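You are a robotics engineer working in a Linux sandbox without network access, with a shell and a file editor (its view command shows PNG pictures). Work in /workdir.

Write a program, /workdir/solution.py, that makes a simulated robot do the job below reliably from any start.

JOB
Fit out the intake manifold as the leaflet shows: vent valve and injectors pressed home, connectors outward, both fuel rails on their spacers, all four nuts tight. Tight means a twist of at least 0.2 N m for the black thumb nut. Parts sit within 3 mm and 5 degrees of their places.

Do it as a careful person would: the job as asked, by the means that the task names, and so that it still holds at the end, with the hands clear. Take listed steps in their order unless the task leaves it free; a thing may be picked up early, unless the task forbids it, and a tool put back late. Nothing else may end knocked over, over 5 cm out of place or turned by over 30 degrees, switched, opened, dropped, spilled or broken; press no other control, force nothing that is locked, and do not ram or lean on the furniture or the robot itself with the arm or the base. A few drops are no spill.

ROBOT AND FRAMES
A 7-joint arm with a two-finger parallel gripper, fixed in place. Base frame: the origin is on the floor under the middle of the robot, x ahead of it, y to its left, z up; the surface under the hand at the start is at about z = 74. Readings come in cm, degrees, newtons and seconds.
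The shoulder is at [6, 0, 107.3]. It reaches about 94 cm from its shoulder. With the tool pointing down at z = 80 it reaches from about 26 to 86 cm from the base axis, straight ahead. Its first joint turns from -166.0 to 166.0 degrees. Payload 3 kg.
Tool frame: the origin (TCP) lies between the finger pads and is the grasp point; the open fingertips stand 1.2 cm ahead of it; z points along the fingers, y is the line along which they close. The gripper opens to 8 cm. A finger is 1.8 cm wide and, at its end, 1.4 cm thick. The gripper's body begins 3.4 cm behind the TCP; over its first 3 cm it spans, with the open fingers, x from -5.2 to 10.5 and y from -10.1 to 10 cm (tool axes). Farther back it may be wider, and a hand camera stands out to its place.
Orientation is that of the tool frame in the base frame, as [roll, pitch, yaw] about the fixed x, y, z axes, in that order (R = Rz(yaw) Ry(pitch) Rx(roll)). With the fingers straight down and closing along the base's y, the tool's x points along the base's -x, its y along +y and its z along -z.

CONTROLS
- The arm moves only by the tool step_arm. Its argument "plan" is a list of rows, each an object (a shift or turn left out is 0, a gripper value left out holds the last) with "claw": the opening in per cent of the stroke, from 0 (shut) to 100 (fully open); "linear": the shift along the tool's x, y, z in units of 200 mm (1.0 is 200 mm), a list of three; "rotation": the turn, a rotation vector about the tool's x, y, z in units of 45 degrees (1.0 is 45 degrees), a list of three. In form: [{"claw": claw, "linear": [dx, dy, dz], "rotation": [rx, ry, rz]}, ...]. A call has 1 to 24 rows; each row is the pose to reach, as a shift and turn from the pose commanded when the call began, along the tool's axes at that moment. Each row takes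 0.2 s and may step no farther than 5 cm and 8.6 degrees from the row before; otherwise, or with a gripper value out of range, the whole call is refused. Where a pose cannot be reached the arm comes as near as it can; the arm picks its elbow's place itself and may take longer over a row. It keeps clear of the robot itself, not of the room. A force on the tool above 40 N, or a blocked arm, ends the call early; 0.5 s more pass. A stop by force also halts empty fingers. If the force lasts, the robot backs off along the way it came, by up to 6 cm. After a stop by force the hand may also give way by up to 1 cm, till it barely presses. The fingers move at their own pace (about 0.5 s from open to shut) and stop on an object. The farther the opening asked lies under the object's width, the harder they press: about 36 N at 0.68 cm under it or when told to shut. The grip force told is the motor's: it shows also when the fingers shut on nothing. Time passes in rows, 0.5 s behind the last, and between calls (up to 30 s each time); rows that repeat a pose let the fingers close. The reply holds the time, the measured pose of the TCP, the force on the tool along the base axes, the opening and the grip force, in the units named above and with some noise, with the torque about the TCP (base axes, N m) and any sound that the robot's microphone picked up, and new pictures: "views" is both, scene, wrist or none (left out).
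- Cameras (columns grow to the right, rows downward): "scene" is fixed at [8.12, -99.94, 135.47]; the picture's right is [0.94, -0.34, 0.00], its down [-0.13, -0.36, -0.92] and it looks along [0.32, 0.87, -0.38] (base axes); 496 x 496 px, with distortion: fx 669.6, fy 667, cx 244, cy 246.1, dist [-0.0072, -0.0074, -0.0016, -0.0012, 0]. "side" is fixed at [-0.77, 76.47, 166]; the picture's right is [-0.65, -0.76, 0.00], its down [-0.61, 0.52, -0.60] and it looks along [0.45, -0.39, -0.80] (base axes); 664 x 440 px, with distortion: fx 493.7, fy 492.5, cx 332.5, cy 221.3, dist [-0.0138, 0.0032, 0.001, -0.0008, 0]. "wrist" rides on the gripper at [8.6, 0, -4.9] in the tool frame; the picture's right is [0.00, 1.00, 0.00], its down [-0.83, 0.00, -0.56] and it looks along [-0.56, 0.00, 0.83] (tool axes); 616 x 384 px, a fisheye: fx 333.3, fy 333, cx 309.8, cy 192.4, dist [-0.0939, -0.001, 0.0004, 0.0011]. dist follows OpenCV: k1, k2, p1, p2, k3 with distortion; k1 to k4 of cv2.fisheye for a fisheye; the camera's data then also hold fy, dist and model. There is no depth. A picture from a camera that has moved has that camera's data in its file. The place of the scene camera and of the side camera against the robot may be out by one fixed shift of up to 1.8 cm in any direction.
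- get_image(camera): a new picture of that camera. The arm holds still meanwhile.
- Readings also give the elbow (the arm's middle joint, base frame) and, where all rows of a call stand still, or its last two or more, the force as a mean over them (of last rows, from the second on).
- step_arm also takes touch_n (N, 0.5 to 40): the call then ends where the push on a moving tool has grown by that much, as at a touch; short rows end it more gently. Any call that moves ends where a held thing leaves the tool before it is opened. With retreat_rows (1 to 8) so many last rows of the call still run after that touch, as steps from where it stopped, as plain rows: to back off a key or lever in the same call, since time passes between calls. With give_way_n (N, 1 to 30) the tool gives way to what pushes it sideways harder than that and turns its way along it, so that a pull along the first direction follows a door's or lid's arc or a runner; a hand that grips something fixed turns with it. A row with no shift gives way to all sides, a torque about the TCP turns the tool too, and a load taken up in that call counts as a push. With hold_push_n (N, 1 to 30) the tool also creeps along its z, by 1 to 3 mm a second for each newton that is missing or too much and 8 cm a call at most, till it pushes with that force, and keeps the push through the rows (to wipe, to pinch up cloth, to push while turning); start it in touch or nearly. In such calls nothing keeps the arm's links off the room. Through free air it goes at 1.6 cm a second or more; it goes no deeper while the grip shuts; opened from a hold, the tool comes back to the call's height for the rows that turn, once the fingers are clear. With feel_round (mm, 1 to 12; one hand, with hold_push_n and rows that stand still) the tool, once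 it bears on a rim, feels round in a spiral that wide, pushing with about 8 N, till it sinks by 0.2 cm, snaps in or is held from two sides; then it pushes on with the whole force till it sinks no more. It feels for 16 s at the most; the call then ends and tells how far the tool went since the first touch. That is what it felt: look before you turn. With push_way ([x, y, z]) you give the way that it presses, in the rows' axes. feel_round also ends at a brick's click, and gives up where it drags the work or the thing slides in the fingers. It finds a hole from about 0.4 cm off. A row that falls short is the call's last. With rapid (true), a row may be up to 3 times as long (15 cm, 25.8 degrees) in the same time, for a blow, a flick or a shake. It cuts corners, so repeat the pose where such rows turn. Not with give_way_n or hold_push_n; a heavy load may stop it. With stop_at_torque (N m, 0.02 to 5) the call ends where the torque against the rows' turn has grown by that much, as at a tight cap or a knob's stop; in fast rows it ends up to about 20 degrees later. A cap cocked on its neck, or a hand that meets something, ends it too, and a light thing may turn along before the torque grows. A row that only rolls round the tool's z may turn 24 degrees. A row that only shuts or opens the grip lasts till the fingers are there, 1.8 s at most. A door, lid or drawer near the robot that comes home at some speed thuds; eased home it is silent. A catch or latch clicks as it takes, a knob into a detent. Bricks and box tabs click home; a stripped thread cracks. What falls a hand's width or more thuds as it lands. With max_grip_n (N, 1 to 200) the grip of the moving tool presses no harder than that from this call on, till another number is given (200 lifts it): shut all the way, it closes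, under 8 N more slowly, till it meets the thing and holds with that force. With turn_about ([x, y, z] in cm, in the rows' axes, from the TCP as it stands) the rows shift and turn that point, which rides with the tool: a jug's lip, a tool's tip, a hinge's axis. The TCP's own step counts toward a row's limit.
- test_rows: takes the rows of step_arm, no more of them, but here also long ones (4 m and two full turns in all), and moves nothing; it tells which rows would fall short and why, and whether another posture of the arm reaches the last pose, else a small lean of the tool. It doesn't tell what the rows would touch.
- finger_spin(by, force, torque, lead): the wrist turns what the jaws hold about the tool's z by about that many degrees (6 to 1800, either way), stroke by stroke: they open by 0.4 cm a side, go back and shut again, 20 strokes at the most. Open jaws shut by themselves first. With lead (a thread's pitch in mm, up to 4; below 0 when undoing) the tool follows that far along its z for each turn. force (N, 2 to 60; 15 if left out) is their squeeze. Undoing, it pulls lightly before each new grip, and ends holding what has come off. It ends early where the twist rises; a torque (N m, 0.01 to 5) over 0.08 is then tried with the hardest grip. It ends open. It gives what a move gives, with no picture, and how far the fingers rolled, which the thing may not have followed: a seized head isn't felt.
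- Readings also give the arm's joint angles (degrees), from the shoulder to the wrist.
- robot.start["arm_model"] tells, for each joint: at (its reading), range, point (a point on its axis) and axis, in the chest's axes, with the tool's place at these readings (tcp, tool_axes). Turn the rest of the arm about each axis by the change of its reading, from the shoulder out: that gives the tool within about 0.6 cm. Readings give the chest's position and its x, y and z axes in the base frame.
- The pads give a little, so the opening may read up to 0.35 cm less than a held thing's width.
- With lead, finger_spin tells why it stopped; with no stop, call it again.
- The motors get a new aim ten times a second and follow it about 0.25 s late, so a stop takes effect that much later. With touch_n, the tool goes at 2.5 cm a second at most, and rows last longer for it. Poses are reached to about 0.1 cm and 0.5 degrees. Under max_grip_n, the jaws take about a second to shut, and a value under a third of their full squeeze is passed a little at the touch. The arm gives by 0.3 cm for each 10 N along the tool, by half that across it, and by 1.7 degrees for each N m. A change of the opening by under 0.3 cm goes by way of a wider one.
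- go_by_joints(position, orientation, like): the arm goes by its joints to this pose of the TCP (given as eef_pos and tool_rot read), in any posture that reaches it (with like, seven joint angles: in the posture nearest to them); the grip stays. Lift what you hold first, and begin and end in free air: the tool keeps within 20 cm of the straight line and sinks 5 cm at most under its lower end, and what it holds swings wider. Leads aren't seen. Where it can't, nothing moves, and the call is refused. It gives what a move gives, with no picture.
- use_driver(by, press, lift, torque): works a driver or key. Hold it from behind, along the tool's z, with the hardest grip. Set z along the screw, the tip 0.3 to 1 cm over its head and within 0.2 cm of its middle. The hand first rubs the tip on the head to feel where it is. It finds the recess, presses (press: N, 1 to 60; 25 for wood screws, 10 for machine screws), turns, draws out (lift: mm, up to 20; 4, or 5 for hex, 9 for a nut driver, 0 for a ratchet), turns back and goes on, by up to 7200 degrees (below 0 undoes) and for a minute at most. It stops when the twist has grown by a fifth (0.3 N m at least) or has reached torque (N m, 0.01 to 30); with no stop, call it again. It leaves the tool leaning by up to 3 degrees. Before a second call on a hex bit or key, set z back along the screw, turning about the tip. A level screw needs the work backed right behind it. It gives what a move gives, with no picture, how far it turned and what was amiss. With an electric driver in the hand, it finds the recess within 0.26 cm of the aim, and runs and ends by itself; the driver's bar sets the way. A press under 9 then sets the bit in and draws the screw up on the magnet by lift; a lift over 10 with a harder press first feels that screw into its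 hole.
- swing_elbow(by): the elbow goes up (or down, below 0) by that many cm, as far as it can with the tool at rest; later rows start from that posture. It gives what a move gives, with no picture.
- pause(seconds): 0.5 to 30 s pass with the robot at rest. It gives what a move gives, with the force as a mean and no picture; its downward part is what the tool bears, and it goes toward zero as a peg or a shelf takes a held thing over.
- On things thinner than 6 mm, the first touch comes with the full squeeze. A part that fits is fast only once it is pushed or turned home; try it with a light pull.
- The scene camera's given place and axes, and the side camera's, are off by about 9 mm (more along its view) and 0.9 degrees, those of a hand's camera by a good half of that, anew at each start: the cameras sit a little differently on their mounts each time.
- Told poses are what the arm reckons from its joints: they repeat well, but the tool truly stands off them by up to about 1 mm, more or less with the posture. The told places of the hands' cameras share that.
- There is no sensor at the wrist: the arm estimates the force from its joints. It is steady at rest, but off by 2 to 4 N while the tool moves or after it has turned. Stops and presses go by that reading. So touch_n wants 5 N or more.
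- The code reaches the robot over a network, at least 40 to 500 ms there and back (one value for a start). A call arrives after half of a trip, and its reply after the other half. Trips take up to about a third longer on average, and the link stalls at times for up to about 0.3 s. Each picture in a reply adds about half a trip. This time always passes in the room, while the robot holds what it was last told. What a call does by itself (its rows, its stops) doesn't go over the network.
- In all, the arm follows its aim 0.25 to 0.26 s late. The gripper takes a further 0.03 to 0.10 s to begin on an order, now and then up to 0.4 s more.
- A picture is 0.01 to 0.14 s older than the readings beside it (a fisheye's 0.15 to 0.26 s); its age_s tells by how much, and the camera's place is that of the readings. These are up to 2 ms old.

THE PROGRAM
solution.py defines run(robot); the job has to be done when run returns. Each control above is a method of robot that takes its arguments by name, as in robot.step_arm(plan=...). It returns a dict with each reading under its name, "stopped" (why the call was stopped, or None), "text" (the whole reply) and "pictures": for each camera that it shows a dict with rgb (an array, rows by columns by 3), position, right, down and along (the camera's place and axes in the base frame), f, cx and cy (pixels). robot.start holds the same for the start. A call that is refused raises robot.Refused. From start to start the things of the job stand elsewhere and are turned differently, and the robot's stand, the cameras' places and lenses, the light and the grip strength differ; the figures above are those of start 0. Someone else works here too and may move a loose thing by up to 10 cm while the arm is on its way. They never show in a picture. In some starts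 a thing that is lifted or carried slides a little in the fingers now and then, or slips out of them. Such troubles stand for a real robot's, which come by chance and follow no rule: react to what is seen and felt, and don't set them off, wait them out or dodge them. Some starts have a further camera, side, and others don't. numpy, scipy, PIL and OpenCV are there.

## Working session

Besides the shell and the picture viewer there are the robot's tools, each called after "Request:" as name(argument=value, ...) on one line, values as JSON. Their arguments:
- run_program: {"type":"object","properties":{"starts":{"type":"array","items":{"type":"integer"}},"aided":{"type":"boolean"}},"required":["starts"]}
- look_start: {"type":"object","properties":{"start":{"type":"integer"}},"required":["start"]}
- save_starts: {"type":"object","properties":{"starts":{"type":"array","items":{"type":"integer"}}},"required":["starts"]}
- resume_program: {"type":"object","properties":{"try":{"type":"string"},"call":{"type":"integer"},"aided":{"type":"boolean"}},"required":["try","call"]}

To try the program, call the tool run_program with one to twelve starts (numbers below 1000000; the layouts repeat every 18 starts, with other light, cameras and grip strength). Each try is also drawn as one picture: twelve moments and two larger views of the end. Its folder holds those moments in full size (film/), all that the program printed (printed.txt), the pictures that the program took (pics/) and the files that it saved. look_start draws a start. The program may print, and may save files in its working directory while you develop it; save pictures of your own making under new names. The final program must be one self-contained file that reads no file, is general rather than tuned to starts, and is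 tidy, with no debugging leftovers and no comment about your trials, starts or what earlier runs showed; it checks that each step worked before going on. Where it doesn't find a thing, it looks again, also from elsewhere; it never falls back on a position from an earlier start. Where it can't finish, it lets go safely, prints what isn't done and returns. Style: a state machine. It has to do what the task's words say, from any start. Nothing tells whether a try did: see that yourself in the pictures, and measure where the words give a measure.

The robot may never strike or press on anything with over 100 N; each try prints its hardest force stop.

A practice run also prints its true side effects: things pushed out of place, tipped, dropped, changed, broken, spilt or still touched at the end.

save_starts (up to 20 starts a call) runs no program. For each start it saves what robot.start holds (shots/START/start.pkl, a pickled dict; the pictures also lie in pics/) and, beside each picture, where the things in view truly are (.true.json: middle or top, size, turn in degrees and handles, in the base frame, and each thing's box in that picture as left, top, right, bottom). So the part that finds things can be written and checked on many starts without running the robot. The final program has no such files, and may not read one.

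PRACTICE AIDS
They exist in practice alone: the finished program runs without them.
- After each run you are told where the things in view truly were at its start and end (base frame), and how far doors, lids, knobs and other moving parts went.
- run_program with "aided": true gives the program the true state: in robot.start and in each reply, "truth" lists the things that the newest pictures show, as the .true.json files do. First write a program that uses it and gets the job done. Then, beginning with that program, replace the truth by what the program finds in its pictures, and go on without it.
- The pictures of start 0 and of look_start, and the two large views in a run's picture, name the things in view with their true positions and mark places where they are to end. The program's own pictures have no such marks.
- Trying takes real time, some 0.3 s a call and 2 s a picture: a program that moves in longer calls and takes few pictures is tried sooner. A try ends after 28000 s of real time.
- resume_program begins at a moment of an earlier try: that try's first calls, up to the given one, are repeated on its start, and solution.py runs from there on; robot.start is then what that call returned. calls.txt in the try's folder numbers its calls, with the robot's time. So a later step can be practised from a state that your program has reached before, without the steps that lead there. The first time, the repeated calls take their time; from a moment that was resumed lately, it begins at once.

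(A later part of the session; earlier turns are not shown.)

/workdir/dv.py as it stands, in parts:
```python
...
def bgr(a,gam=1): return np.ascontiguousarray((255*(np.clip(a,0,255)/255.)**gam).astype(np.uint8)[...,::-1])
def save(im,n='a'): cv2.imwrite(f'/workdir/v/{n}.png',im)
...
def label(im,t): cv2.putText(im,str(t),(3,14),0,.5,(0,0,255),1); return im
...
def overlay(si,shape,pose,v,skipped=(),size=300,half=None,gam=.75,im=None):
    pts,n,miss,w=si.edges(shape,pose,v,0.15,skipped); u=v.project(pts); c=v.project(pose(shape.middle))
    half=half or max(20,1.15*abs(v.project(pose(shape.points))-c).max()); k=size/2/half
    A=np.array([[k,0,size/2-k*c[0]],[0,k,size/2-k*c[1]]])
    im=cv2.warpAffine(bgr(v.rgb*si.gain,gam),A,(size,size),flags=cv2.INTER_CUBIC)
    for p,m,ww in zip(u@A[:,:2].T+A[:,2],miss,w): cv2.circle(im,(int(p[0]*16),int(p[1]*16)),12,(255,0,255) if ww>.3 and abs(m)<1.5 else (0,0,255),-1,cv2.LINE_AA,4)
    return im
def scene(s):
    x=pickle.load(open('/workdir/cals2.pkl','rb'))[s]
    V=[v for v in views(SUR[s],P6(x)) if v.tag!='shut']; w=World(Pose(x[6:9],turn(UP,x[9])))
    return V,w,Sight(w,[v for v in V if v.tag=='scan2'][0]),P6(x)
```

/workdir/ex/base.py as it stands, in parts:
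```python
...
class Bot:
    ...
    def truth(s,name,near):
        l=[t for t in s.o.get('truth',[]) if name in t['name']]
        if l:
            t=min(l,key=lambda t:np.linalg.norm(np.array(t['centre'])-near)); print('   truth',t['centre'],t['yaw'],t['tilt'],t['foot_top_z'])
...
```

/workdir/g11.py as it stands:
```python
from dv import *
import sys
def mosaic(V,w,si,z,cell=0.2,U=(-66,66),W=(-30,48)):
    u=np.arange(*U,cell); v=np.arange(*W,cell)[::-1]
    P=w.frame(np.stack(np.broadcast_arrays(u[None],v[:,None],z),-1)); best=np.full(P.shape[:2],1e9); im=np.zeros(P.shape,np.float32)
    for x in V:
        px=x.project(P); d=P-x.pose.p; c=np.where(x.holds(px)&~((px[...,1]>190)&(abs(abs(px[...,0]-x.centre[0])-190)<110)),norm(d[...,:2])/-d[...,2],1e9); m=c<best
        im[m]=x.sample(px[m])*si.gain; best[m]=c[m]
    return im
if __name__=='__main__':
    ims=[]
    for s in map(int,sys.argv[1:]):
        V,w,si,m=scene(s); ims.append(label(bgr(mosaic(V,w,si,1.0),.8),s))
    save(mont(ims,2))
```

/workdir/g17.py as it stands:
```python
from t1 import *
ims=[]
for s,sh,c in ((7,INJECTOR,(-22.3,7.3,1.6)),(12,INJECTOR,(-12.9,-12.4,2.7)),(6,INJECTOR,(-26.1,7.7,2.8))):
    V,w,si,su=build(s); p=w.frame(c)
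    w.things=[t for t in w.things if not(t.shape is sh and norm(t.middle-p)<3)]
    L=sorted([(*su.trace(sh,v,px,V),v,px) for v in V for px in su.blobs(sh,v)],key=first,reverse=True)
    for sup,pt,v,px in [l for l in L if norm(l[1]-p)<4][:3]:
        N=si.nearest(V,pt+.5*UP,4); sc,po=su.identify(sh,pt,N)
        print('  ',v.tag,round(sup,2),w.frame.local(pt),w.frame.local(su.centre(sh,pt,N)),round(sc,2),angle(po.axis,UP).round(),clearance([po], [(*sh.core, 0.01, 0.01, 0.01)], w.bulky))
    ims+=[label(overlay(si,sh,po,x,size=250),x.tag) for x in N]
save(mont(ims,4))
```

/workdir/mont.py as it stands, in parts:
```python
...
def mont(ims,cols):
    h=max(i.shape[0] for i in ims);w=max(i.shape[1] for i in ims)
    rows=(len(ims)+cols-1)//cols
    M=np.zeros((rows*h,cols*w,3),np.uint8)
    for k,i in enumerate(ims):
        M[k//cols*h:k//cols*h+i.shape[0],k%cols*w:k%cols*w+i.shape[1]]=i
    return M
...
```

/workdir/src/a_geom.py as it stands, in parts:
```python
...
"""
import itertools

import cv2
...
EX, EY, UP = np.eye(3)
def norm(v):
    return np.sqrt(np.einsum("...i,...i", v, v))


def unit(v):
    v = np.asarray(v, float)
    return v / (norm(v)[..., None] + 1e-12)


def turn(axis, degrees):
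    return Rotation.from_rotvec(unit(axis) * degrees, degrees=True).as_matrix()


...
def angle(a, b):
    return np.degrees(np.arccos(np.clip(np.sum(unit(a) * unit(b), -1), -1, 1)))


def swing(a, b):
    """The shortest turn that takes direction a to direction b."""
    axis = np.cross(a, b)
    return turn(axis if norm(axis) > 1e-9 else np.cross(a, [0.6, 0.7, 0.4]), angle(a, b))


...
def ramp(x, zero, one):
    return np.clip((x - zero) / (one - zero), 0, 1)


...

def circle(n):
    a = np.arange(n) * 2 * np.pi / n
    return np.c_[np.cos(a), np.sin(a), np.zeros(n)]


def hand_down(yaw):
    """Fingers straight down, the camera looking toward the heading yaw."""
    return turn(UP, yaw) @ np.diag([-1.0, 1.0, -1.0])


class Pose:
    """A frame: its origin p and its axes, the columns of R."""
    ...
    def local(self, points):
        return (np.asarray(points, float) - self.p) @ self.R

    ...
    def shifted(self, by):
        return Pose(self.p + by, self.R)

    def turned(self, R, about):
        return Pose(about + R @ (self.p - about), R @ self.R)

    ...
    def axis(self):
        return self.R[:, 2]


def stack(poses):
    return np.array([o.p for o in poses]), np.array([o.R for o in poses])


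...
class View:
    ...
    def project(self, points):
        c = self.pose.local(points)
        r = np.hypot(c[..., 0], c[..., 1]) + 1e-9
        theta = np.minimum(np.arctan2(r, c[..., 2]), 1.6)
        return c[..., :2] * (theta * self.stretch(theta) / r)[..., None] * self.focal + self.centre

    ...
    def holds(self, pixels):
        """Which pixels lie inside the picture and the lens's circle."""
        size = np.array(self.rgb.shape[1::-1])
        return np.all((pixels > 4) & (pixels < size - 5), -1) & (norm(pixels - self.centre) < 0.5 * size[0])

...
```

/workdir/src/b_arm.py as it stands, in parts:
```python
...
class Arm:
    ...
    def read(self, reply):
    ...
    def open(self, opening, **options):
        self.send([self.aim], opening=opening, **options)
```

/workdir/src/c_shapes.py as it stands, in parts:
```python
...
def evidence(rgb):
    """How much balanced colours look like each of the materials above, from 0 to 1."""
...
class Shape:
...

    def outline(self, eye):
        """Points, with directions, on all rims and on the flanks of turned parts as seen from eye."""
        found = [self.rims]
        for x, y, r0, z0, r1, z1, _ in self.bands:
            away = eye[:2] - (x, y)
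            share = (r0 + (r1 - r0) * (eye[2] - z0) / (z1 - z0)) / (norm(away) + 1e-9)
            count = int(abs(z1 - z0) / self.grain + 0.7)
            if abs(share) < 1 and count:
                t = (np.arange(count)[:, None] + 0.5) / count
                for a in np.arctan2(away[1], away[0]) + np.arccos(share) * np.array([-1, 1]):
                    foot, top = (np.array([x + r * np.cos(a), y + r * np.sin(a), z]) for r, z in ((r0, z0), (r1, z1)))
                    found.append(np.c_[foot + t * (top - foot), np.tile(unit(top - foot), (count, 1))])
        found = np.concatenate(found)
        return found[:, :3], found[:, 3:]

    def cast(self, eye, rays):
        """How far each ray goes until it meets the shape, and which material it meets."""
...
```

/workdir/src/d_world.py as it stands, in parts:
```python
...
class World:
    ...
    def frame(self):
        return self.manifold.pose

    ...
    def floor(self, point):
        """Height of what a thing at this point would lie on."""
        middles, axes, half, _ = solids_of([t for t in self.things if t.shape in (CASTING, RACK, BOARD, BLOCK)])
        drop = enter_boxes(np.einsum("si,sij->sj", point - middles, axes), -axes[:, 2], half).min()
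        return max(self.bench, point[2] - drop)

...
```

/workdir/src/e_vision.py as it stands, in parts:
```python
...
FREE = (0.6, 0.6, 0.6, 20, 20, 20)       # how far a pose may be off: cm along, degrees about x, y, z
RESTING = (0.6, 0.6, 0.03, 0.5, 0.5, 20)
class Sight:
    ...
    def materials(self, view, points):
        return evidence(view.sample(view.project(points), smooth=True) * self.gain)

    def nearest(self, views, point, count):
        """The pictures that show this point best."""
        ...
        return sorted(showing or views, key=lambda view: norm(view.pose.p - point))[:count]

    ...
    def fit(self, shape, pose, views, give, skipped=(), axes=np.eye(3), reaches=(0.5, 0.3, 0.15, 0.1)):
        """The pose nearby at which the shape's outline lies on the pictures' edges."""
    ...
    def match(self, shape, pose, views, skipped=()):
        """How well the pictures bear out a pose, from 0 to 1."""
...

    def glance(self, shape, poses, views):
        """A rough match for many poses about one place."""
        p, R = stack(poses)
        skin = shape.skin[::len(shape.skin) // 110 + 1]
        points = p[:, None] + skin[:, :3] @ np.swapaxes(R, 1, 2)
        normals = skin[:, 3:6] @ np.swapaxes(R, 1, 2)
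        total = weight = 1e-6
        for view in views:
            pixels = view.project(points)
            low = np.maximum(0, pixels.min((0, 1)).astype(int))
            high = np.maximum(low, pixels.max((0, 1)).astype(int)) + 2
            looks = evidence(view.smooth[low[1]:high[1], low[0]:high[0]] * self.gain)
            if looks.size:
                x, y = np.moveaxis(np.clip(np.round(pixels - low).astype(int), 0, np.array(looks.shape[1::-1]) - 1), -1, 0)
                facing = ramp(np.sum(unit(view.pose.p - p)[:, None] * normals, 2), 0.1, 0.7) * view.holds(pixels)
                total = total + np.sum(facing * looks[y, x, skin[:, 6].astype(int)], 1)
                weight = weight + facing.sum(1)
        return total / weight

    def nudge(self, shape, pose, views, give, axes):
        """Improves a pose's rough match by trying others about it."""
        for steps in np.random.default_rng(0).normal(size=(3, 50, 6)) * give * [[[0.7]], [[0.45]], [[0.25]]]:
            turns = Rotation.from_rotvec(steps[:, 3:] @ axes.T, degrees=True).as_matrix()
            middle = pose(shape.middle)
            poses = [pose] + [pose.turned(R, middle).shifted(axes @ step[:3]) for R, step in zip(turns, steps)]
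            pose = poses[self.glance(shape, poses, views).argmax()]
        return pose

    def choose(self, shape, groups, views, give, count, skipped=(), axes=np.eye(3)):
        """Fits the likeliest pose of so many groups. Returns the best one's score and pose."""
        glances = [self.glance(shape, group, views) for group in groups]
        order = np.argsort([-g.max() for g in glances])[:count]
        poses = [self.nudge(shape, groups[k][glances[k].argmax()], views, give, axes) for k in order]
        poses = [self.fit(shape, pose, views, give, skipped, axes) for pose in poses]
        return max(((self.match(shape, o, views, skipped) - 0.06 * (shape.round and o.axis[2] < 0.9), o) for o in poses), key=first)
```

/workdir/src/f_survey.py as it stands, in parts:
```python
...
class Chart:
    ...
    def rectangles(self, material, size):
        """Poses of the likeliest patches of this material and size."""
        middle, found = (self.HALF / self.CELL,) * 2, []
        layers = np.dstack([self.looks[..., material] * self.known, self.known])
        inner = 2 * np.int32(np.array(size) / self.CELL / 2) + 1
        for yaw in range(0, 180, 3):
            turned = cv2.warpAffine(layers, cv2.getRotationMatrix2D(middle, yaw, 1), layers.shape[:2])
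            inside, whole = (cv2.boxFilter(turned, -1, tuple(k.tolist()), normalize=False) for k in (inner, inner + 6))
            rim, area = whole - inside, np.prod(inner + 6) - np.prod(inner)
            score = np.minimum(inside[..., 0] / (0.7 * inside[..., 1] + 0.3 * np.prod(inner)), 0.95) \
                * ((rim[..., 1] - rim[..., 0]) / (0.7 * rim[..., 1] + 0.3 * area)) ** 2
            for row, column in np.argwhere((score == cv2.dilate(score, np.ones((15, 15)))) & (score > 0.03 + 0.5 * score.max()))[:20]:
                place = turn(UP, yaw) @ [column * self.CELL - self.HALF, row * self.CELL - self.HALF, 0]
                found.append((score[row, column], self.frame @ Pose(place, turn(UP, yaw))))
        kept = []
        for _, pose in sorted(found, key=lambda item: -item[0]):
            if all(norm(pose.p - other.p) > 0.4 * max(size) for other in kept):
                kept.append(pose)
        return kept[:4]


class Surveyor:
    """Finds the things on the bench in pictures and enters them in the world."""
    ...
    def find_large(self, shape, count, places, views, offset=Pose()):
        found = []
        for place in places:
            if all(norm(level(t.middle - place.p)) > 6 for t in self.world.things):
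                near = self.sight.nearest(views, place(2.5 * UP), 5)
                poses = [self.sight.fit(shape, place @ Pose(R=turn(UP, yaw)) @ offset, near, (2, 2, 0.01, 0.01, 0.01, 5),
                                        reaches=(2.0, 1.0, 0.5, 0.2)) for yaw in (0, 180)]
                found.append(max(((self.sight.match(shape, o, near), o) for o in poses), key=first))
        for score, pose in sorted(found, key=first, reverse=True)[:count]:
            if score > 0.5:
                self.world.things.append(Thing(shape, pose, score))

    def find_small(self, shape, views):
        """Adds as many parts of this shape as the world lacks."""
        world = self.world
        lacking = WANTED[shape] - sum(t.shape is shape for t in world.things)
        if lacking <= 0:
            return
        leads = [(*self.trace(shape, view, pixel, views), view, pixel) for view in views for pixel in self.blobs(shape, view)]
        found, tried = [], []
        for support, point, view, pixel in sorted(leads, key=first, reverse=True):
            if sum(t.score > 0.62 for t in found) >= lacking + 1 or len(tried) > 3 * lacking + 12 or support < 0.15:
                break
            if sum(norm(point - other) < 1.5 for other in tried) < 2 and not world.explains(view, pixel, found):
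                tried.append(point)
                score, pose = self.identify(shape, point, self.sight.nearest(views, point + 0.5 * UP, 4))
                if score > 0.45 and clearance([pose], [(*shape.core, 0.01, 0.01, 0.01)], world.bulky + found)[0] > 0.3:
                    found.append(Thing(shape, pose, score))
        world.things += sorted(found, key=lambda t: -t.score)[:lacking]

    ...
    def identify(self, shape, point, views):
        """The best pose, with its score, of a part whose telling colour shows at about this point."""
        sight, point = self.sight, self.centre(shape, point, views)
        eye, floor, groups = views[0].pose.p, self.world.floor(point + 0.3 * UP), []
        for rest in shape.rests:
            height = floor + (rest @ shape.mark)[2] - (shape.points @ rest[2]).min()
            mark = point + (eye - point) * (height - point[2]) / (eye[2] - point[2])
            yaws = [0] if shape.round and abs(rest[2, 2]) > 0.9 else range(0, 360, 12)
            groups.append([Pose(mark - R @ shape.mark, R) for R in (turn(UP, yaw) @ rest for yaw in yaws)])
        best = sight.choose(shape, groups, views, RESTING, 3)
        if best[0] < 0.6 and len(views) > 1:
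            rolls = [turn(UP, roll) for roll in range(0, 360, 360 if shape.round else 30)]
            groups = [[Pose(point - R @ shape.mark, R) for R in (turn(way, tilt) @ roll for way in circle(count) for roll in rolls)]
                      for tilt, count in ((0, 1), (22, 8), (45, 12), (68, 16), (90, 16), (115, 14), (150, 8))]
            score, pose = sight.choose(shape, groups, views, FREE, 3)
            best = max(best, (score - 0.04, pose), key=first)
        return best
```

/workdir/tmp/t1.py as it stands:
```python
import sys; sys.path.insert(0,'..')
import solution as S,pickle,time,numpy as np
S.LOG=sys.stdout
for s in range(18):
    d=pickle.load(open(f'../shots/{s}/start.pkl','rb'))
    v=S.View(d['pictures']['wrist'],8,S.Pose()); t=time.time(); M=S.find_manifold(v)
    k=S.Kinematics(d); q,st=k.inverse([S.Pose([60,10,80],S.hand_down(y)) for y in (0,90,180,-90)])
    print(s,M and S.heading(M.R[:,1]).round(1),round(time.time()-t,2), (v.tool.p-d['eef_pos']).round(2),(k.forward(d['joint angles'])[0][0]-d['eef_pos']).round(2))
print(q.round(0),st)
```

View /workdir/v/a.png

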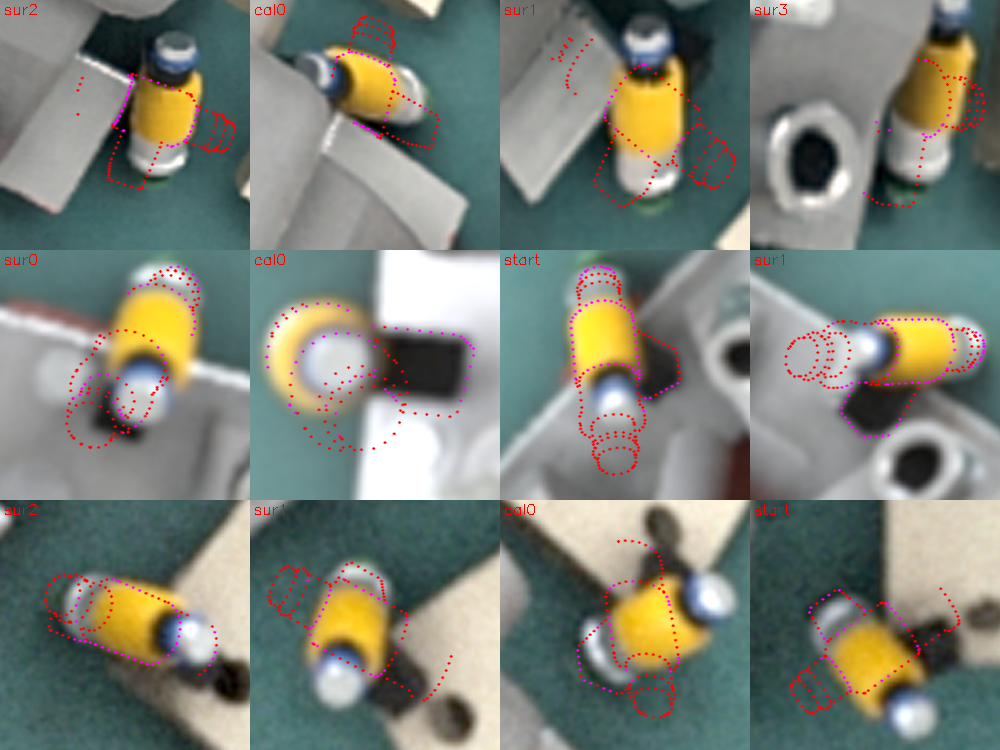

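```bash
cd /workdir && python3 - <<'E'
s=open('src/a_geom.py').read()
s=s.replace("import itertools\n","import functools\nimport itertools\n")
s=s.replace('''def hand_down(yaw):''','''def sphere(n):
    z, a = 1 - (np.arange(n) + 0.5) * 2 / n, 2.39996 * np.arange(n)
    return np.c_[np.sqrt(1 - z * z) * np.cos(a), np.sqrt(1 - z * z) * np.sin(a), z]


def hand_down(yaw):''')
open('src/a_geom.py','w').write(s)
s=open('src/c_shapes.py').read()
s=s.replace('''    def outline(self, eye):''','''    @functools.cached_property
    def aspects(self):
        """Some points of the skin, directions all round, and how much each point tells when seen from each."""
        skin, ways = self.skin[::len(self.skin) // 130 + 1], sphere(200)
        share = np.bincount(skin[:, 6].astype(int))[skin[:, 6].astype(int)]
        shown = [self.cast(eye, unit(skin[:, :3] - eye))[0] > norm(skin[:, :3] - eye) - 0.1 for eye in self.middle + 40 * ways]
        return skin, ways, shown * ramp(ways @ skin[:, 3:6].T, 0.1, 0.7) / np.sqrt(share)

    def outline(self, eye):''')
open('src/c_shapes.py','w').write(s)
s=open('src/e_vision.py').read()
s=s.replace('''        skin = shape.skin[::len(shape.skin) // 110 + 1]
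''','''        skin, ways, telling = shape.aspects
''').replace('''        normals = skin[:, 3:6] @ np.swapaxes(R, 1, 2)
''','').replace('''ramp(np.sum(unit(view.pose.p - p)[:, None] * normals, 2), 0.1, 0.7) * view.holds(pixels)''',
'''telling[((np.einsum("ni,nij->nj", view.pose.p - p, R) - shape.middle) @ ways.T).argmax(1)] * view.holds(pixels)''')
s=s.replace('''        """Improves a pose's rough match by trying others about it."""''','''        """Improves a pose's rough match by trying others about it. Returns both."""''')
s=s.replace('''            pose = poses[self.glance(shape, poses, views).argmax()]
        return pose''','''            score, pose = max(zip(self.glance(shape, poses, views), poses), key=first)
        return score, pose''')
a=s.index("        glances = [self.glance"); b=s.index("        return max(((self.match(shape, o")
s=s[:a]+'''        glances = iter(self.glance(shape, sum(groups, []), views))
        leads = best_of([max([(next(glances), pose) for pose in group], key=first) for group in groups], 3 * count)
        leads = best_of([self.nudge(shape, pose, views, give, axes) for _, pose in leads], count)
        poses = [self.fit(shape, pose, views, give, skipped, axes) for _, pose in leads]
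'''+s[b:]
open('src/e_vision.py','w').write(s)
s=open('src/a_geom.py').read()
s=s.replace('''def circle(n):''','''def best_of(scored, count=None):
    return sorted(scored, key=first, reverse=True)[:count]


def circle(n):''')
open('src/a_geom.py','w').write(s)
s=open('src/f_survey.py').read()
a=s.index("            groups = [[Pose(point"); b=s.index("            score, pose = sight.choose(shape, groups, views, FREE")
s=s[:a]+'''            groups = [[Pose(point - R @ shape.mark, R) for R in swing(UP, way) @ rolls] for way in sphere(70)]
'''+s[b:]
s=s.replace("sorted(found, key=first, reverse=True)[:count]","best_of(found, count)").replace("sorted(leads, key=first, reverse=True)","best_of(leads)").replace("sorted(found, key=lambda item: -item[0])","best_of(found)")
open('src/f_survey.py','w').write(s)
E
python3 g17.py
```

```text
7 7.9 [ 0.  0.  0.  0. -0. -0. -0. -0.  0.] t 1.4 22.1
   sur3 0.86 [-23.13   7.57   1.7 ] [-22.46   7.52   2.41] 0.34 90.0 [0.36]
   sur0 0.86 [-22.96   8.37   1.7 ] [-22.46   7.53   2.39] 0.35 90.0 [0.36]
   cal0 0.86 [-22.74   8.26   1.1 ] [-22.47   7.53   2.34] 0.33 90.0 [0.37]
12 8.0 [ 0.  0. -0.  0. -0. -0. -0. -0.  0.] t 1.3 17.7
   sur0 0.77 [-12.9  -13.27   4.4 ] [-13.24 -13.14   3.86] 0.55 24.0 [1.29]
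   scan 0.77 [-12.45 -13.15   4.1 ] [-13.22 -13.15   3.81] 0.55 24.0 [1.29]
   cal2 0.76 [-13.04 -13.5    2.3 ] [-13.21 -13.16   3.66] 0.55 24.0 [1.27]
6 7.9 [-0. -0. -0. -0.  0.  0.  0.  0.  0.] t 1.3 20.5
   cal2 0.87 [-26.26   7.69   2.3 ] [-25.34   7.67   3.13] 0.59 27.0 [1.18]
   cal0 0.87 [-25.87   8.13   2.3 ] [-25.35   7.68   3.11] 0.59 27.0 [1.19]
   scan 0.87 [-25.52   8.     2.6 ] [-25.34   7.67   3.16] 0.59 27.0 [1.19]
```

View /workdir/v/a.png

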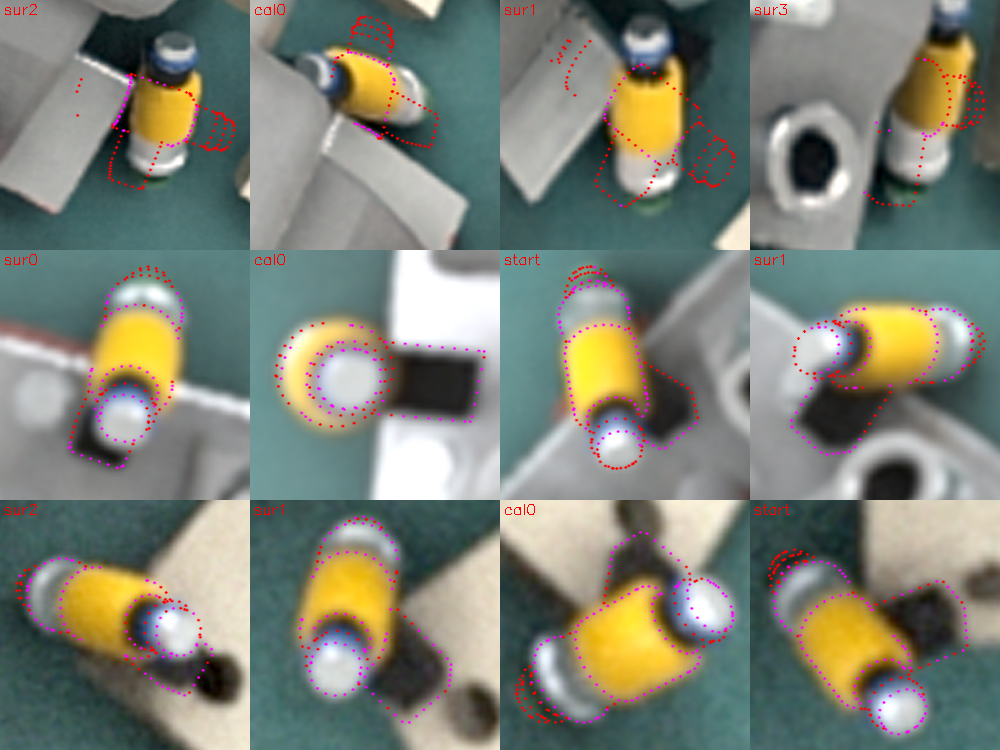

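```bash
cd /workdir && cat > g18.py <<'E'
from t1 import *
V,w,si,m=scene(7); su=Surveyor(si); sh=INJECTOR; pt=w.frame([-22.46,7.52,2.41]); N=si.nearest(V,pt+.5*UP,4); eye=N[0].pose.p
print(w.floor(pt+.3*UP)); ims=[]
for rest in sh.rests:
    height = w.bench + (rest @ sh.mark)[2] - (sh.points @ rest[2]).min()
    mark = pt + (eye - pt) * (height - pt[2]) / (eye[2] - pt[2])
    g=[Pose(mark - R @ sh.mark, R) for R in (turn(UP, yaw) @ rest for yaw in range(0,360,12))]; e=si.glance(sh,g,N); o=g[e.argmax()]
    sc,o2=si.nudge(sh,o,N,RESTING,np.eye(3)); o3=si.fit(sh,o2,N,RESTING)
    print(height,e.max(),sc,si.match(sh,o3,N))
for x in (o,o2,o3): ims+=[label(overlay(si,sh,x,v,size=250),v.tag) for v in N]
save(mont(ims,4))
E
python3 g18.py
```

```text
73.99744619799239
78.02147119799238 0.40149030893690485 0.42755577359823144 0.2487974792078428
75.12742896011072 0.3794165287698937 0.4250565915303205 0.34694130494102005
74.94842612026576 0.3191648092181747 0.3903492891746751 0.2006520890588733
75.11985107105916 0.4027743845511593 0.4950240299287851 0.33719709953027727
76.56826292381592 0.5010500198865463 0.5216278586284064 0.3145576344570835
```

View /workdir/v/a.png

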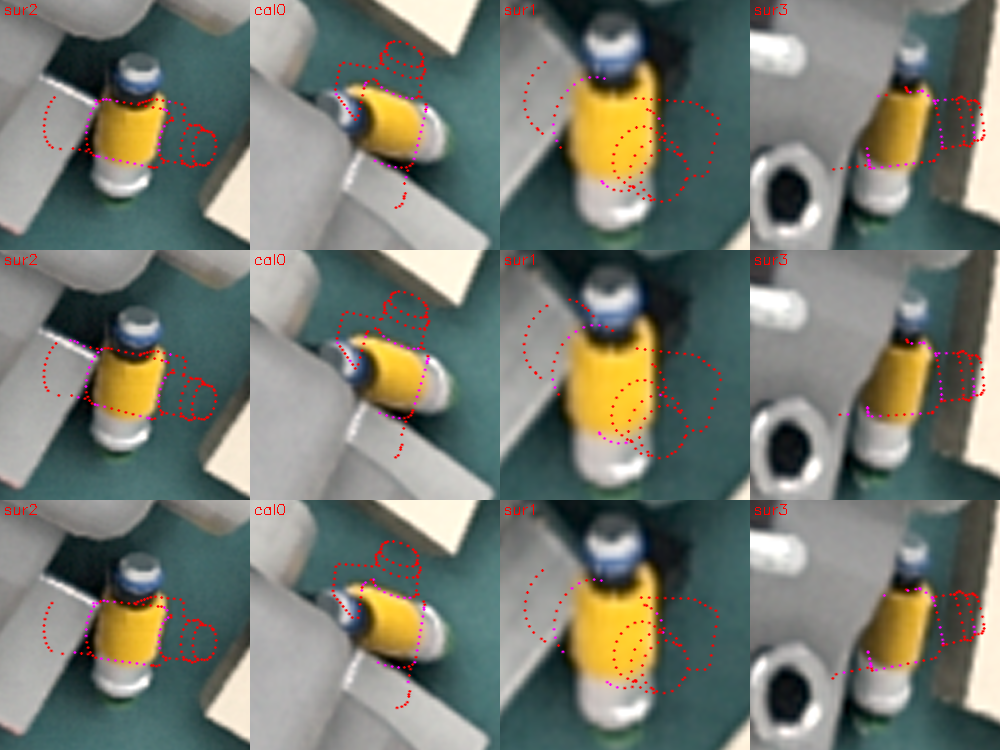

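```bash
cd /workdir && cat >> g18.py <<'E'
print(e); import tr
t=[x for x in tr.truth(7) if x['tilt']>50 and x['tilt']<60][0]; print(t)
R=turn(UP,t['yaw'])@rest; o=Pose(t['centre']-R@sh.middle,R); print(w.frame.local(o(sh.mark)),si.glance(sh,[o],N),si.match(sh,o,N))
skin,ways,tel=sh.aspects; print(len(sh.skin),np.bincount(skin[:,6].astype(int)))
for v in N:
    f=tel[((o.local(v.pose.p)-sh.middle)@ways.T).argmax()]; E=si.materials(v,o(skin[:,:3]))[np.arange(len(skin)),skin[:,6].astype(int)]
    print(v.tag,{int(m):(f[skin[:,6]==m].sum().round(1).item(),((f*E)[skin[:,6]==m].sum()/f[skin[:,6]==m].sum()).round(2).item()) for m in set(skin[:,6])})
save(mont([label(overlay(si,sh,o,v,size=250),v.tag) for v in N],4))
E
python3 g18.py 2>&1 | tail -12
```

```text
75.12742896011072 0.3794165287698937 0.4250565915303205 0.34694130494102005
74.94842612026576 0.3191648092181747 0.3903492891746751 0.2006520890588733
75.11985107105916 0.4027743845511593 0.4950240299287851 0.33719709953027727
76.56826292381592 0.5010500198865463 0.5216278586284064 0.3145576344570835
[0.44 0.4  0.39 0.43 0.46 0.49 0.5  0.46 0.41 0.38 0.33 0.32 0.36 0.42 0.45 0.41 0.33 0.34 0.32 0.34 0.33 0.3  0.33 0.35 0.36 0.38 0.37 0.37 0.42 0.42]
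{'name': 'fuel injector', 'centre': [22.7, 66.8, 75.5], 'size': [1.9, 3.6, 6.6], 'yaw': -20.0, 'tilt': 58, 'foot_top_z': [72.2, 78.8]}
[-22.34   7.46   2.6 ] [0.43] 0.31548153112839805
229 [30  0  0  4  4 44 33]
sur2 {0: (1.9, 0.86), 3: (0.5, 0.0), 4: (0.3, 0.0), 5: (0.5, 0.0), 6: (1.7, 0.29)}
cal0 {0: (2.0, 0.58), 3: (0.5, 0.0), 4: (0.7, 0.0), 5: (0.5, 0.0), 6: (1.4, 0.63)}
sur1 {0: (2.1, 0.79), 3: (0.8, 0.0), 4: (0.6, 0.0), 5: (0.6, 0.08), 6: (1.5, 0.07)}
sur3 {0: (1.8, 0.66), 3: (0.7, 0.0), 4: (0.4, 0.0), 5: (1.2, 0.4), 6: (1.7, 0.74)}
```

View /workdir/v/a.png

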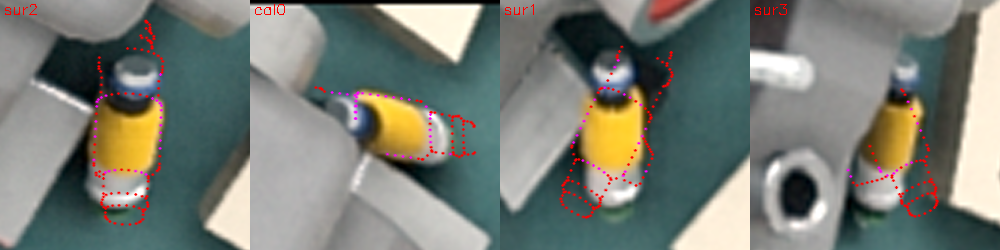

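```bash
cd /workdir && cat > g19.py <<'E'
from t1 import *
V,w,si,m=scene(7); su=Surveyor(si); sh=INJECTOR; pt=w.frame([-22.46,7.52,2.41])
for v in V:
    print(v.tag,[(t['centre'],t['yaw'],t['tilt']) for t in v.o.get('truth') or [] if norm(t['centre']-pt)<4],w.frame.local(v.pose.p))
N=si.nearest(V,pt+.5*UP,4)
for z in (2.4,3,3.6):
    point=w.frame([-22.46,7.52,z]); rolls = [turn(UP, roll) for roll in range(0, 360, 30)]
    groups = [[Pose(point - R @ sh.mark, R) for R in swing(UP, way) @ rolls] for way in sphere(70)]
    sc,o=si.choose(sh,groups,N,FREE,3); print(sc,w.frame.local(o(sh.mark)),angle(o.axis,UP),o(sh.middle))
save(mont([label(overlay(si,sh,o,v,size=250),v.tag) for v in N],4))
E
python3 g19.py
```

```text
start [([22.7, 66.8, 75.5], -20.0, 58)] [-10.36 -13.08  38.53]
scan [] [ 16.52 -14.6   48.43]
scan2 [([22.7, 66.8, 75.5], -20.0, 58)] [ 2.31 -8.14 44.79]
cal0 [([22.7, 66.8, 75.5], -20.0, 58)] [-12.48  -6.31  37.19]
cal1 [] [14.44  1.67 37.22]
cal2 [([22.7, 66.8, 75.5], -20.0, 58)] [ 0.62  8.55 41.09]
cal3 [] [  0.5  -23.09  29.02]
sur0 [([22.7, 66.8, 75.5], -20.0, 58)] [ -8.86 -16.68  37.46]
sur1 [([22.7, 66.8, 75.5], -20.0, 58)] [-30.89  -8.94  37.41]
sur2 [([22.7, 66.8, 75.5], -20.0, 58)] [-16.94   2.64  31.1 ]
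sur3 [([22.7, 66.8, 75.5], -20.0, 58)] [ 2.36 10.05 36.53]
sur4 [] [25.37  5.86 34.37]
sur5 [] [ 36.07 -10.1   37.49]
sur6 [] [ 14.35 -17.54  37.5 ]
0.34387619284789356 [-22.5    7.47   2.54] 50.797473149881306 [22.74 67.25 75.45]
0.4270528560706164 [-22.19   7.81   1.85] 87.0247518789647 [23.82 66.95 75.02]
0.32977584389055303 [-22.51   7.46   2.6 ] 49.573932224318426 [22.82 67.46 75.57]
```

View /workdir/v/a.png

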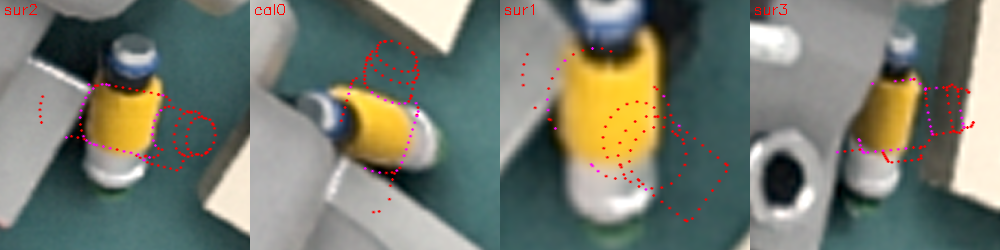

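```bash
cd /workdir && cat > g19.py <<'E'
from t1 import *
V,w,si,m=scene(7); su=Surveyor(si); sh=INJECTOR; pt=w.frame([-22.46,7.52,2.41]); N=si.nearest(V,pt+.5*UP,4)
L=[]
for y in range(0,360,10):
    R=turn(UP,y)@sh.rests[-1]; o=Pose([22.7,66.8,75.5]-R@sh.middle,R); L.append((si.match(sh,o,N),o,y,si.glance(sh,[o],N)[0]))
print([(l[2],round(l[0].item(),2),round(l[3].item(),2)) for l in L])
ims=[]
for v in N:
    c=v.project(pt).astype(int); ims.append(cv2.resize(bgr(v.rgb[max(0,c[1]-70):c[1]+70,c[0]-70:c[0]+70]*si.gain,.6),(350,350),interpolation=cv2.INTER_CUBIC))
save(mont(ims+[label(overlay(si,sh,max(L,key=first)[1],v,size=350,half=70),v.tag) for v in N],4))
E
python3 g19.py
```

```text
[(0, 0.31, 0.44), (10, 0.31, 0.42), (20, 0.29, 0.37), (30, 0.3, 0.4), (40, 0.28, 0.43), (50, 0.26, 0.42), (60, 0.27, 0.47), (70, 0.27, 0.5), (80, 0.29, 0.47), (90, 0.29, 0.46), (100, 0.28, 0.41), (110, 0.24, 0.38), (120, 0.25, 0.36), (130, 0.25, 0.37), (140, 0.31, 0.42), (150, 0.45, 0.48), (160, 0.62, 0.62), (170, 0.49, 0.5), (180, 0.33, 0.49), (190, 0.26, 0.43), (200, 0.24, 0.42), (210, 0.22, 0.39), (220, 0.2, 0.36), (230, 0.21, 0.35), (240, 0.21, 0.37), (250, 0.23, 0.37), (260, 0.24, 0.33), (270, 0.25, 0.33), (280, 0.26, 0.37), (290, 0.27, 0.35), (300, 0.26, 0.33), (310, 0.27, 0.37), (320, 0.29, 0.38), (330, 0.31, 0.39), (340, 0.32, 0.43), (350, 0.31, 0.43)]
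```

View /workdir/v/a.png

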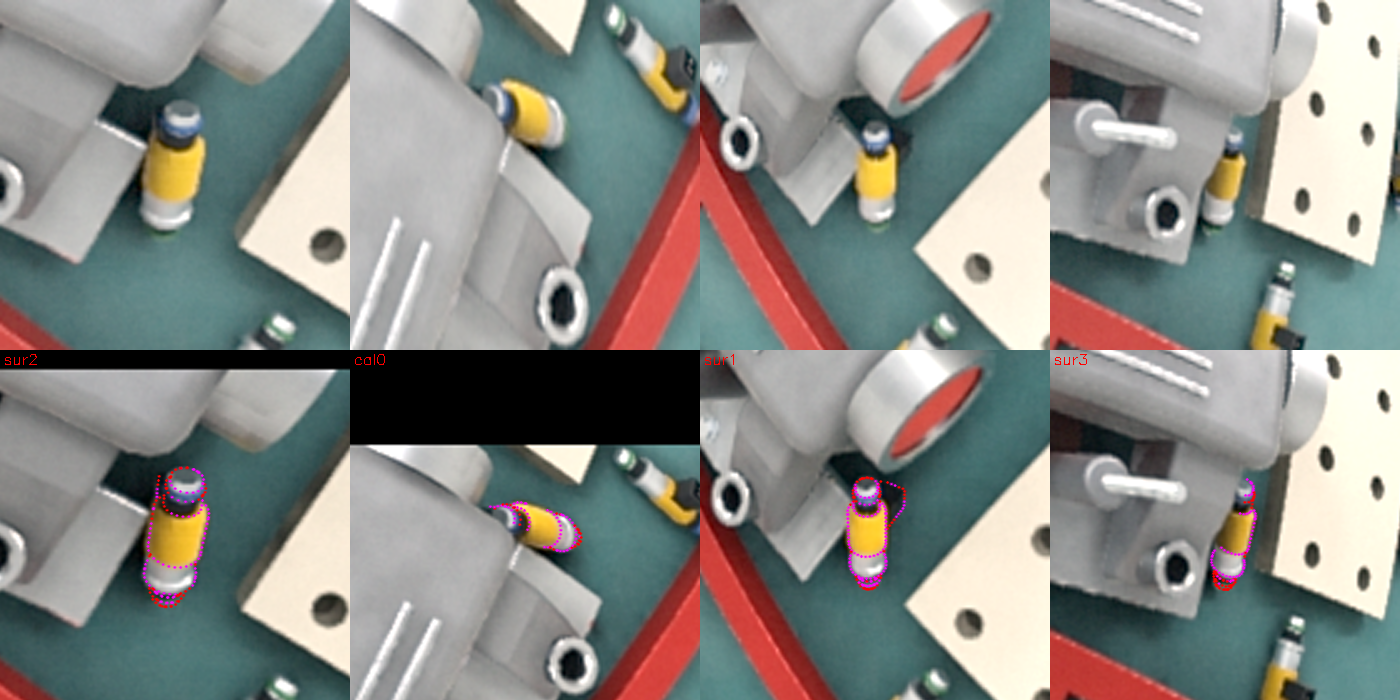

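```bash
cd /workdir && python3 - <<'E'
s=open('src/e_vision.py').read()
a=s.index("    def glance(self")
s=s[:a]+'''    def choose(self, shape, groups, views, give, count, skipped=(), axes=np.eye(3)):
        """Fits the likeliest pose of so many of the groups. Returns the best one's score and pose."""
        poses = sum(groups, [])
        glance = Glance(shape, np.mean([pose(shape.middle) for pose in poses], 0), views, self.gain)
        scores = iter(glance.scores(poses, 0))
        leads = best_of([max([(next(scores), pose) for pose in group], key=first) for group in groups], 3 * count)
        leads = best_of([glance.nudge(pose, give, axes) for _, pose in leads], count)
        poses = [self.fit(shape, pose, views, give, skipped, axes) for _, pose in leads]
        return max(((self.match(shape, o, views, skipped) - 0.06 * (shape.round and o.axis[2] < 0.9), o) for o in poses), key=first)


class Glance:
    """Rough matches, by colour alone, for many poses about one place."""

    def __init__(self, shape, place, views, gain):
        self.shape, self.patches = shape, []
        for view in views:
            pixels = view.project(place + sphere(30) * min(shape.height / 2 + 2.5, 0.9 * norm(place - view.pose.p)))
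            low, high = np.maximum(0, [pixels.min(0), pixels.max(0)]).astype(int)
            scale = view.focal[0] / norm(place - view.pose.p)
            stride, slack = int(scale / 14) + 1, 0.3 * scale
            looks = evidence(view.smooth[low[1]:high[1]:stride, low[0]:high[0]:stride] * gain)
            if looks.size:
                wide = cv2.dilate(looks, np.ones((2 * int(slack / stride) + 1,) * 2))
                self.patches.append((view, low, stride, (cv2.GaussianBlur(wide, (0, 0), 0.5 * slack / stride), (looks + wide) / 2, looks)))

    def scores(self, poses, sharpness):
        p, R = stack(poses)
        skin, ways, telling = self.shape.aspects
        points = p[:, None] + skin[:, :3] @ np.swapaxes(R, 1, 2)
        total, weight = np.zeros(len(p)), 0.1
        for view, low, stride, levels in self.patches:
            pixels, looks = view.project(points), levels[sharpness]
            x, y = np.moveaxis(np.clip(np.round((pixels - low) / stride).astype(int), 0, np.array(looks.shape[1::-1]) - 1), -1, 0)
            eyes = np.einsum("ni,nij->nj", view.pose.p - p, R) - self.shape.middle
            facing = telling[(eyes @ ways.T).argmax(1)] * view.holds(pixels)
            total, weight = total + np.sum(facing * looks[y, x, skin[:, 6].astype(int)], 1), weight + facing.sum(1)
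        return total / weight

    def nudge(self, pose, give, axes):
        """Improves a pose's score by trying others about it. Returns both."""
        for sharpness, share in enumerate((0.7, 0.45, 0.25)):
            steps = np.random.default_rng(sharpness).normal(size=(50, 6)) * give * share
            turns = Rotation.from_rotvec(steps[:, 3:] @ axes.T, degrees=True).as_matrix()
            middle = pose(self.shape.middle)
            poses = [pose] + [pose.turned(R, middle).shifted(axes @ step[:3]) for R, step in zip(turns, steps)]
            score, pose = max(zip(self.scores(poses, sharpness), poses), key=first)
        return score, pose


'''
open('src/e_vision.py','w').write(s)
s=open('src/f_survey.py').read()
a=s.index("            yaws = [0] if"); b=s.index("        best = sight.choose(shape, groups, views, RESTING")
s=s[:a]+'''            sectors = [[0]] if shape.round and abs(rest[2, 2]) > 0.9 else np.arange(0, 360, 12).reshape(5, -1)
            groups += [[Pose(mark - R @ shape.mark, R) for R in (turn(UP, yaw) @ rest for yaw in yaws)] for yaws in sectors]
'''+s[b:]
open('src/f_survey.py','w').write(s)
E
(python3 t1.py 0 1 2 3 4 5 6 > tmp/o1 2>&1 &  python3 t1.py 7 8 9 10 11 12 14 > tmp/o2 2>&1; wait); cat tmp/o1 tmp/o2 | sed 's/(0.[0-3],[01])/+/g; s/\[.*\] t / t /; s/\[t[01]\]//g' | cut -d'|' -f1,6-
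```

```text
0 7.9  t 1.5 20.9
    leaet 0.81 | venve 0.87 | spaer 0.92+ 0.91+ 0.91+ 0.86+ | nutut 0.80(0.5,90) 0.73[t89] 0.72(0.6,89) 0.71[t90]
1 7.9  t 1.5 24.3
    leaet 0.85 | injor 0.70+ 0.69+ 0.67+ 0.60+ 0.60+ 0.59+ 0.59+ 0.55+ | venve 0.80 | spaer 0.90+ 0.89+ 0.88+ 0.64+ | nutut 0.71(0.5,89) 0.67[t12] 0.63(0.5,89) 0.59[t89]
2 7.9  t 1.3 21.7
    leaet 0.84 | injor 0.71+ 0.71+ 0.68+ 0.65+ 0.65+ 0.64+ 0.63+ 0.61+ | venve 0.90 | spaer 0.94+ 0.93+ 0.92+ 0.87 | nutut 0.72(0.6,89) 0.67(0.3,21) 0.67(0.5,134) 0.60[t131]
3 7.9  t 1.4 21.2
    leaet 0.84 | injor 0.70+ 0.70+ 0.69+ 0.68+ 0.67+ 0.66+ 0.63+ 0.61+ | venve 0.83 | spaer 0.92+ 0.91+ 0.89+ 0.88+ | nutut 0.79(0.6,89) 0.78[t90] 0.78[t90] 0.72(0.7,90)
4 7.9  t 1.4 17.8
    leaet 0.83 | injor 0.72+ 0.71+ 0.71+ 0.71+ 0.71+ 0.68+ 0.64+ 0.61(1.5,0) | venve 0.86 | spaer 0.93+ 0.92+ 0.88+ 0.75+ | nutut 0.74[t90] 0.74(0.6,90) 0.69[t90] 0.68(0.6,89)
5 7.9  t 1.2 19.5
    leaet 0.84 | injor 0.71+ 0.71+ 0.70+ 0.67+ 0.67+ 0.66+ 0.63+ 0.61+ | venve 0.84 | spaer 0.93+ 0.88+ 0.86+ 0.68+ | nutut 0.75(0.6,90) 0.70[t11] 0.68[t90] 0.68(0.5,89)
6 7.9  t 1.2 19.5
    leaet 0.81 | injor 0.68+ 0.66+ 0.65+ 0.65+ 0.65+ 0.63+ 0.63+ 0.59+ | venve 0.82 | spaer 0.90+ 0.87+ 0.84+ 0.71+ | nutut 0.75[t89] 0.74(0.4,90) 0.74(0.5,89) 0.71[t90]
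7 7.9  t 1.4 19.4
    leaet 0.82 | injor 0.67+ 0.67+ 0.66+ 0.63+ 0.63+ 0.62+ 0.62+ 0.58+ | venve 0.84 | spaer 0.91+ 0.91+ 0.89+ 0.64(0.8,0) | nutut 0.68[t89] 0.67[t89] 0.67(0.3,90) 0.65(0.5,90)
8 7.9  t 1.5 22.4
    leaet 0.83 | injor 0.76+ 0.74(0.1,-1) 0.70+ 0.70+ 0.69+ 0.69+ 0.67+ 0.66+ | venve 0.91 | spaer 0.94+ 0.93+ 0.90+ 0.89+ | nutut 0.77(0.5,89) 0.70(0.5,90) 0.65[t161] 0.63[t89]
9 7.9  t 1.4 19.0
    leaet 0.85 | injor 0.75+ 0.74+ 0.72+ 0.72+ 0.68+ 0.67+ 0.64+ 0.61+ | venve 0.85 | spaer 0.89+ 0.88+ 0.85+ 0.79+ | nutut 0.76[t90] 0.72[t90] 0.72(0.5,90) 0.72(0.5,89)
10 7.9  t 1.4 21.7
    leaet 0.85 | injor 0.72+ 0.70+ 0.69+ 0.67+ 0.67+ 0.66+ 0.62+ 0.62+ | venve 0.83 | spaer 0.93+ 0.89+ 0.88+ 0.76+ | nutut 0.71[t89] 0.69(0.1,10) 0.68(0.6,90) 0.64[t166]
11 7.9  t 1.4 20.1
    leaet 0.81 | injor 0.72+ 0.69+ 0.66+ 0.63+ 0.60+ 0.59+ 0.58+ 0.57+ | venve 0.91 | spaer 0.93+ 0.92+ 0.90+ 0.77+ | nutut 0.77(0.6,90) 0.76(0.6,90) 0.75[t90] 0.73[t89]
12 8.0  t 1.1 18.6
    leaet 0.84 | injor 0.67+ 0.67+ 0.63+ 0.63+ 0.63+ 0.62+ 0.62+ 0.55+ | venve 0.79 | spaer 0.89+ 0.73+ 0.69+ 0.67(0.8,0) | nutut 0.74[t89] 0.70[t89] 0.67(0.6,89) 0.65(0.6,90)
14 7.9  t 1.3 21.0
    leaet 0.84 | injor 0.70+ 0.69+ 0.66+ 0.65+ 0.62+ 0.62+ 0.59+ 0.57+ | venve 0.84 | spaer 0.93+ 0.92+ 0.89+ 0.84+ | nutut 0.75[t89] 0.71(0.4,90) 0.68(0.4,90) 0.62[t90]
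```

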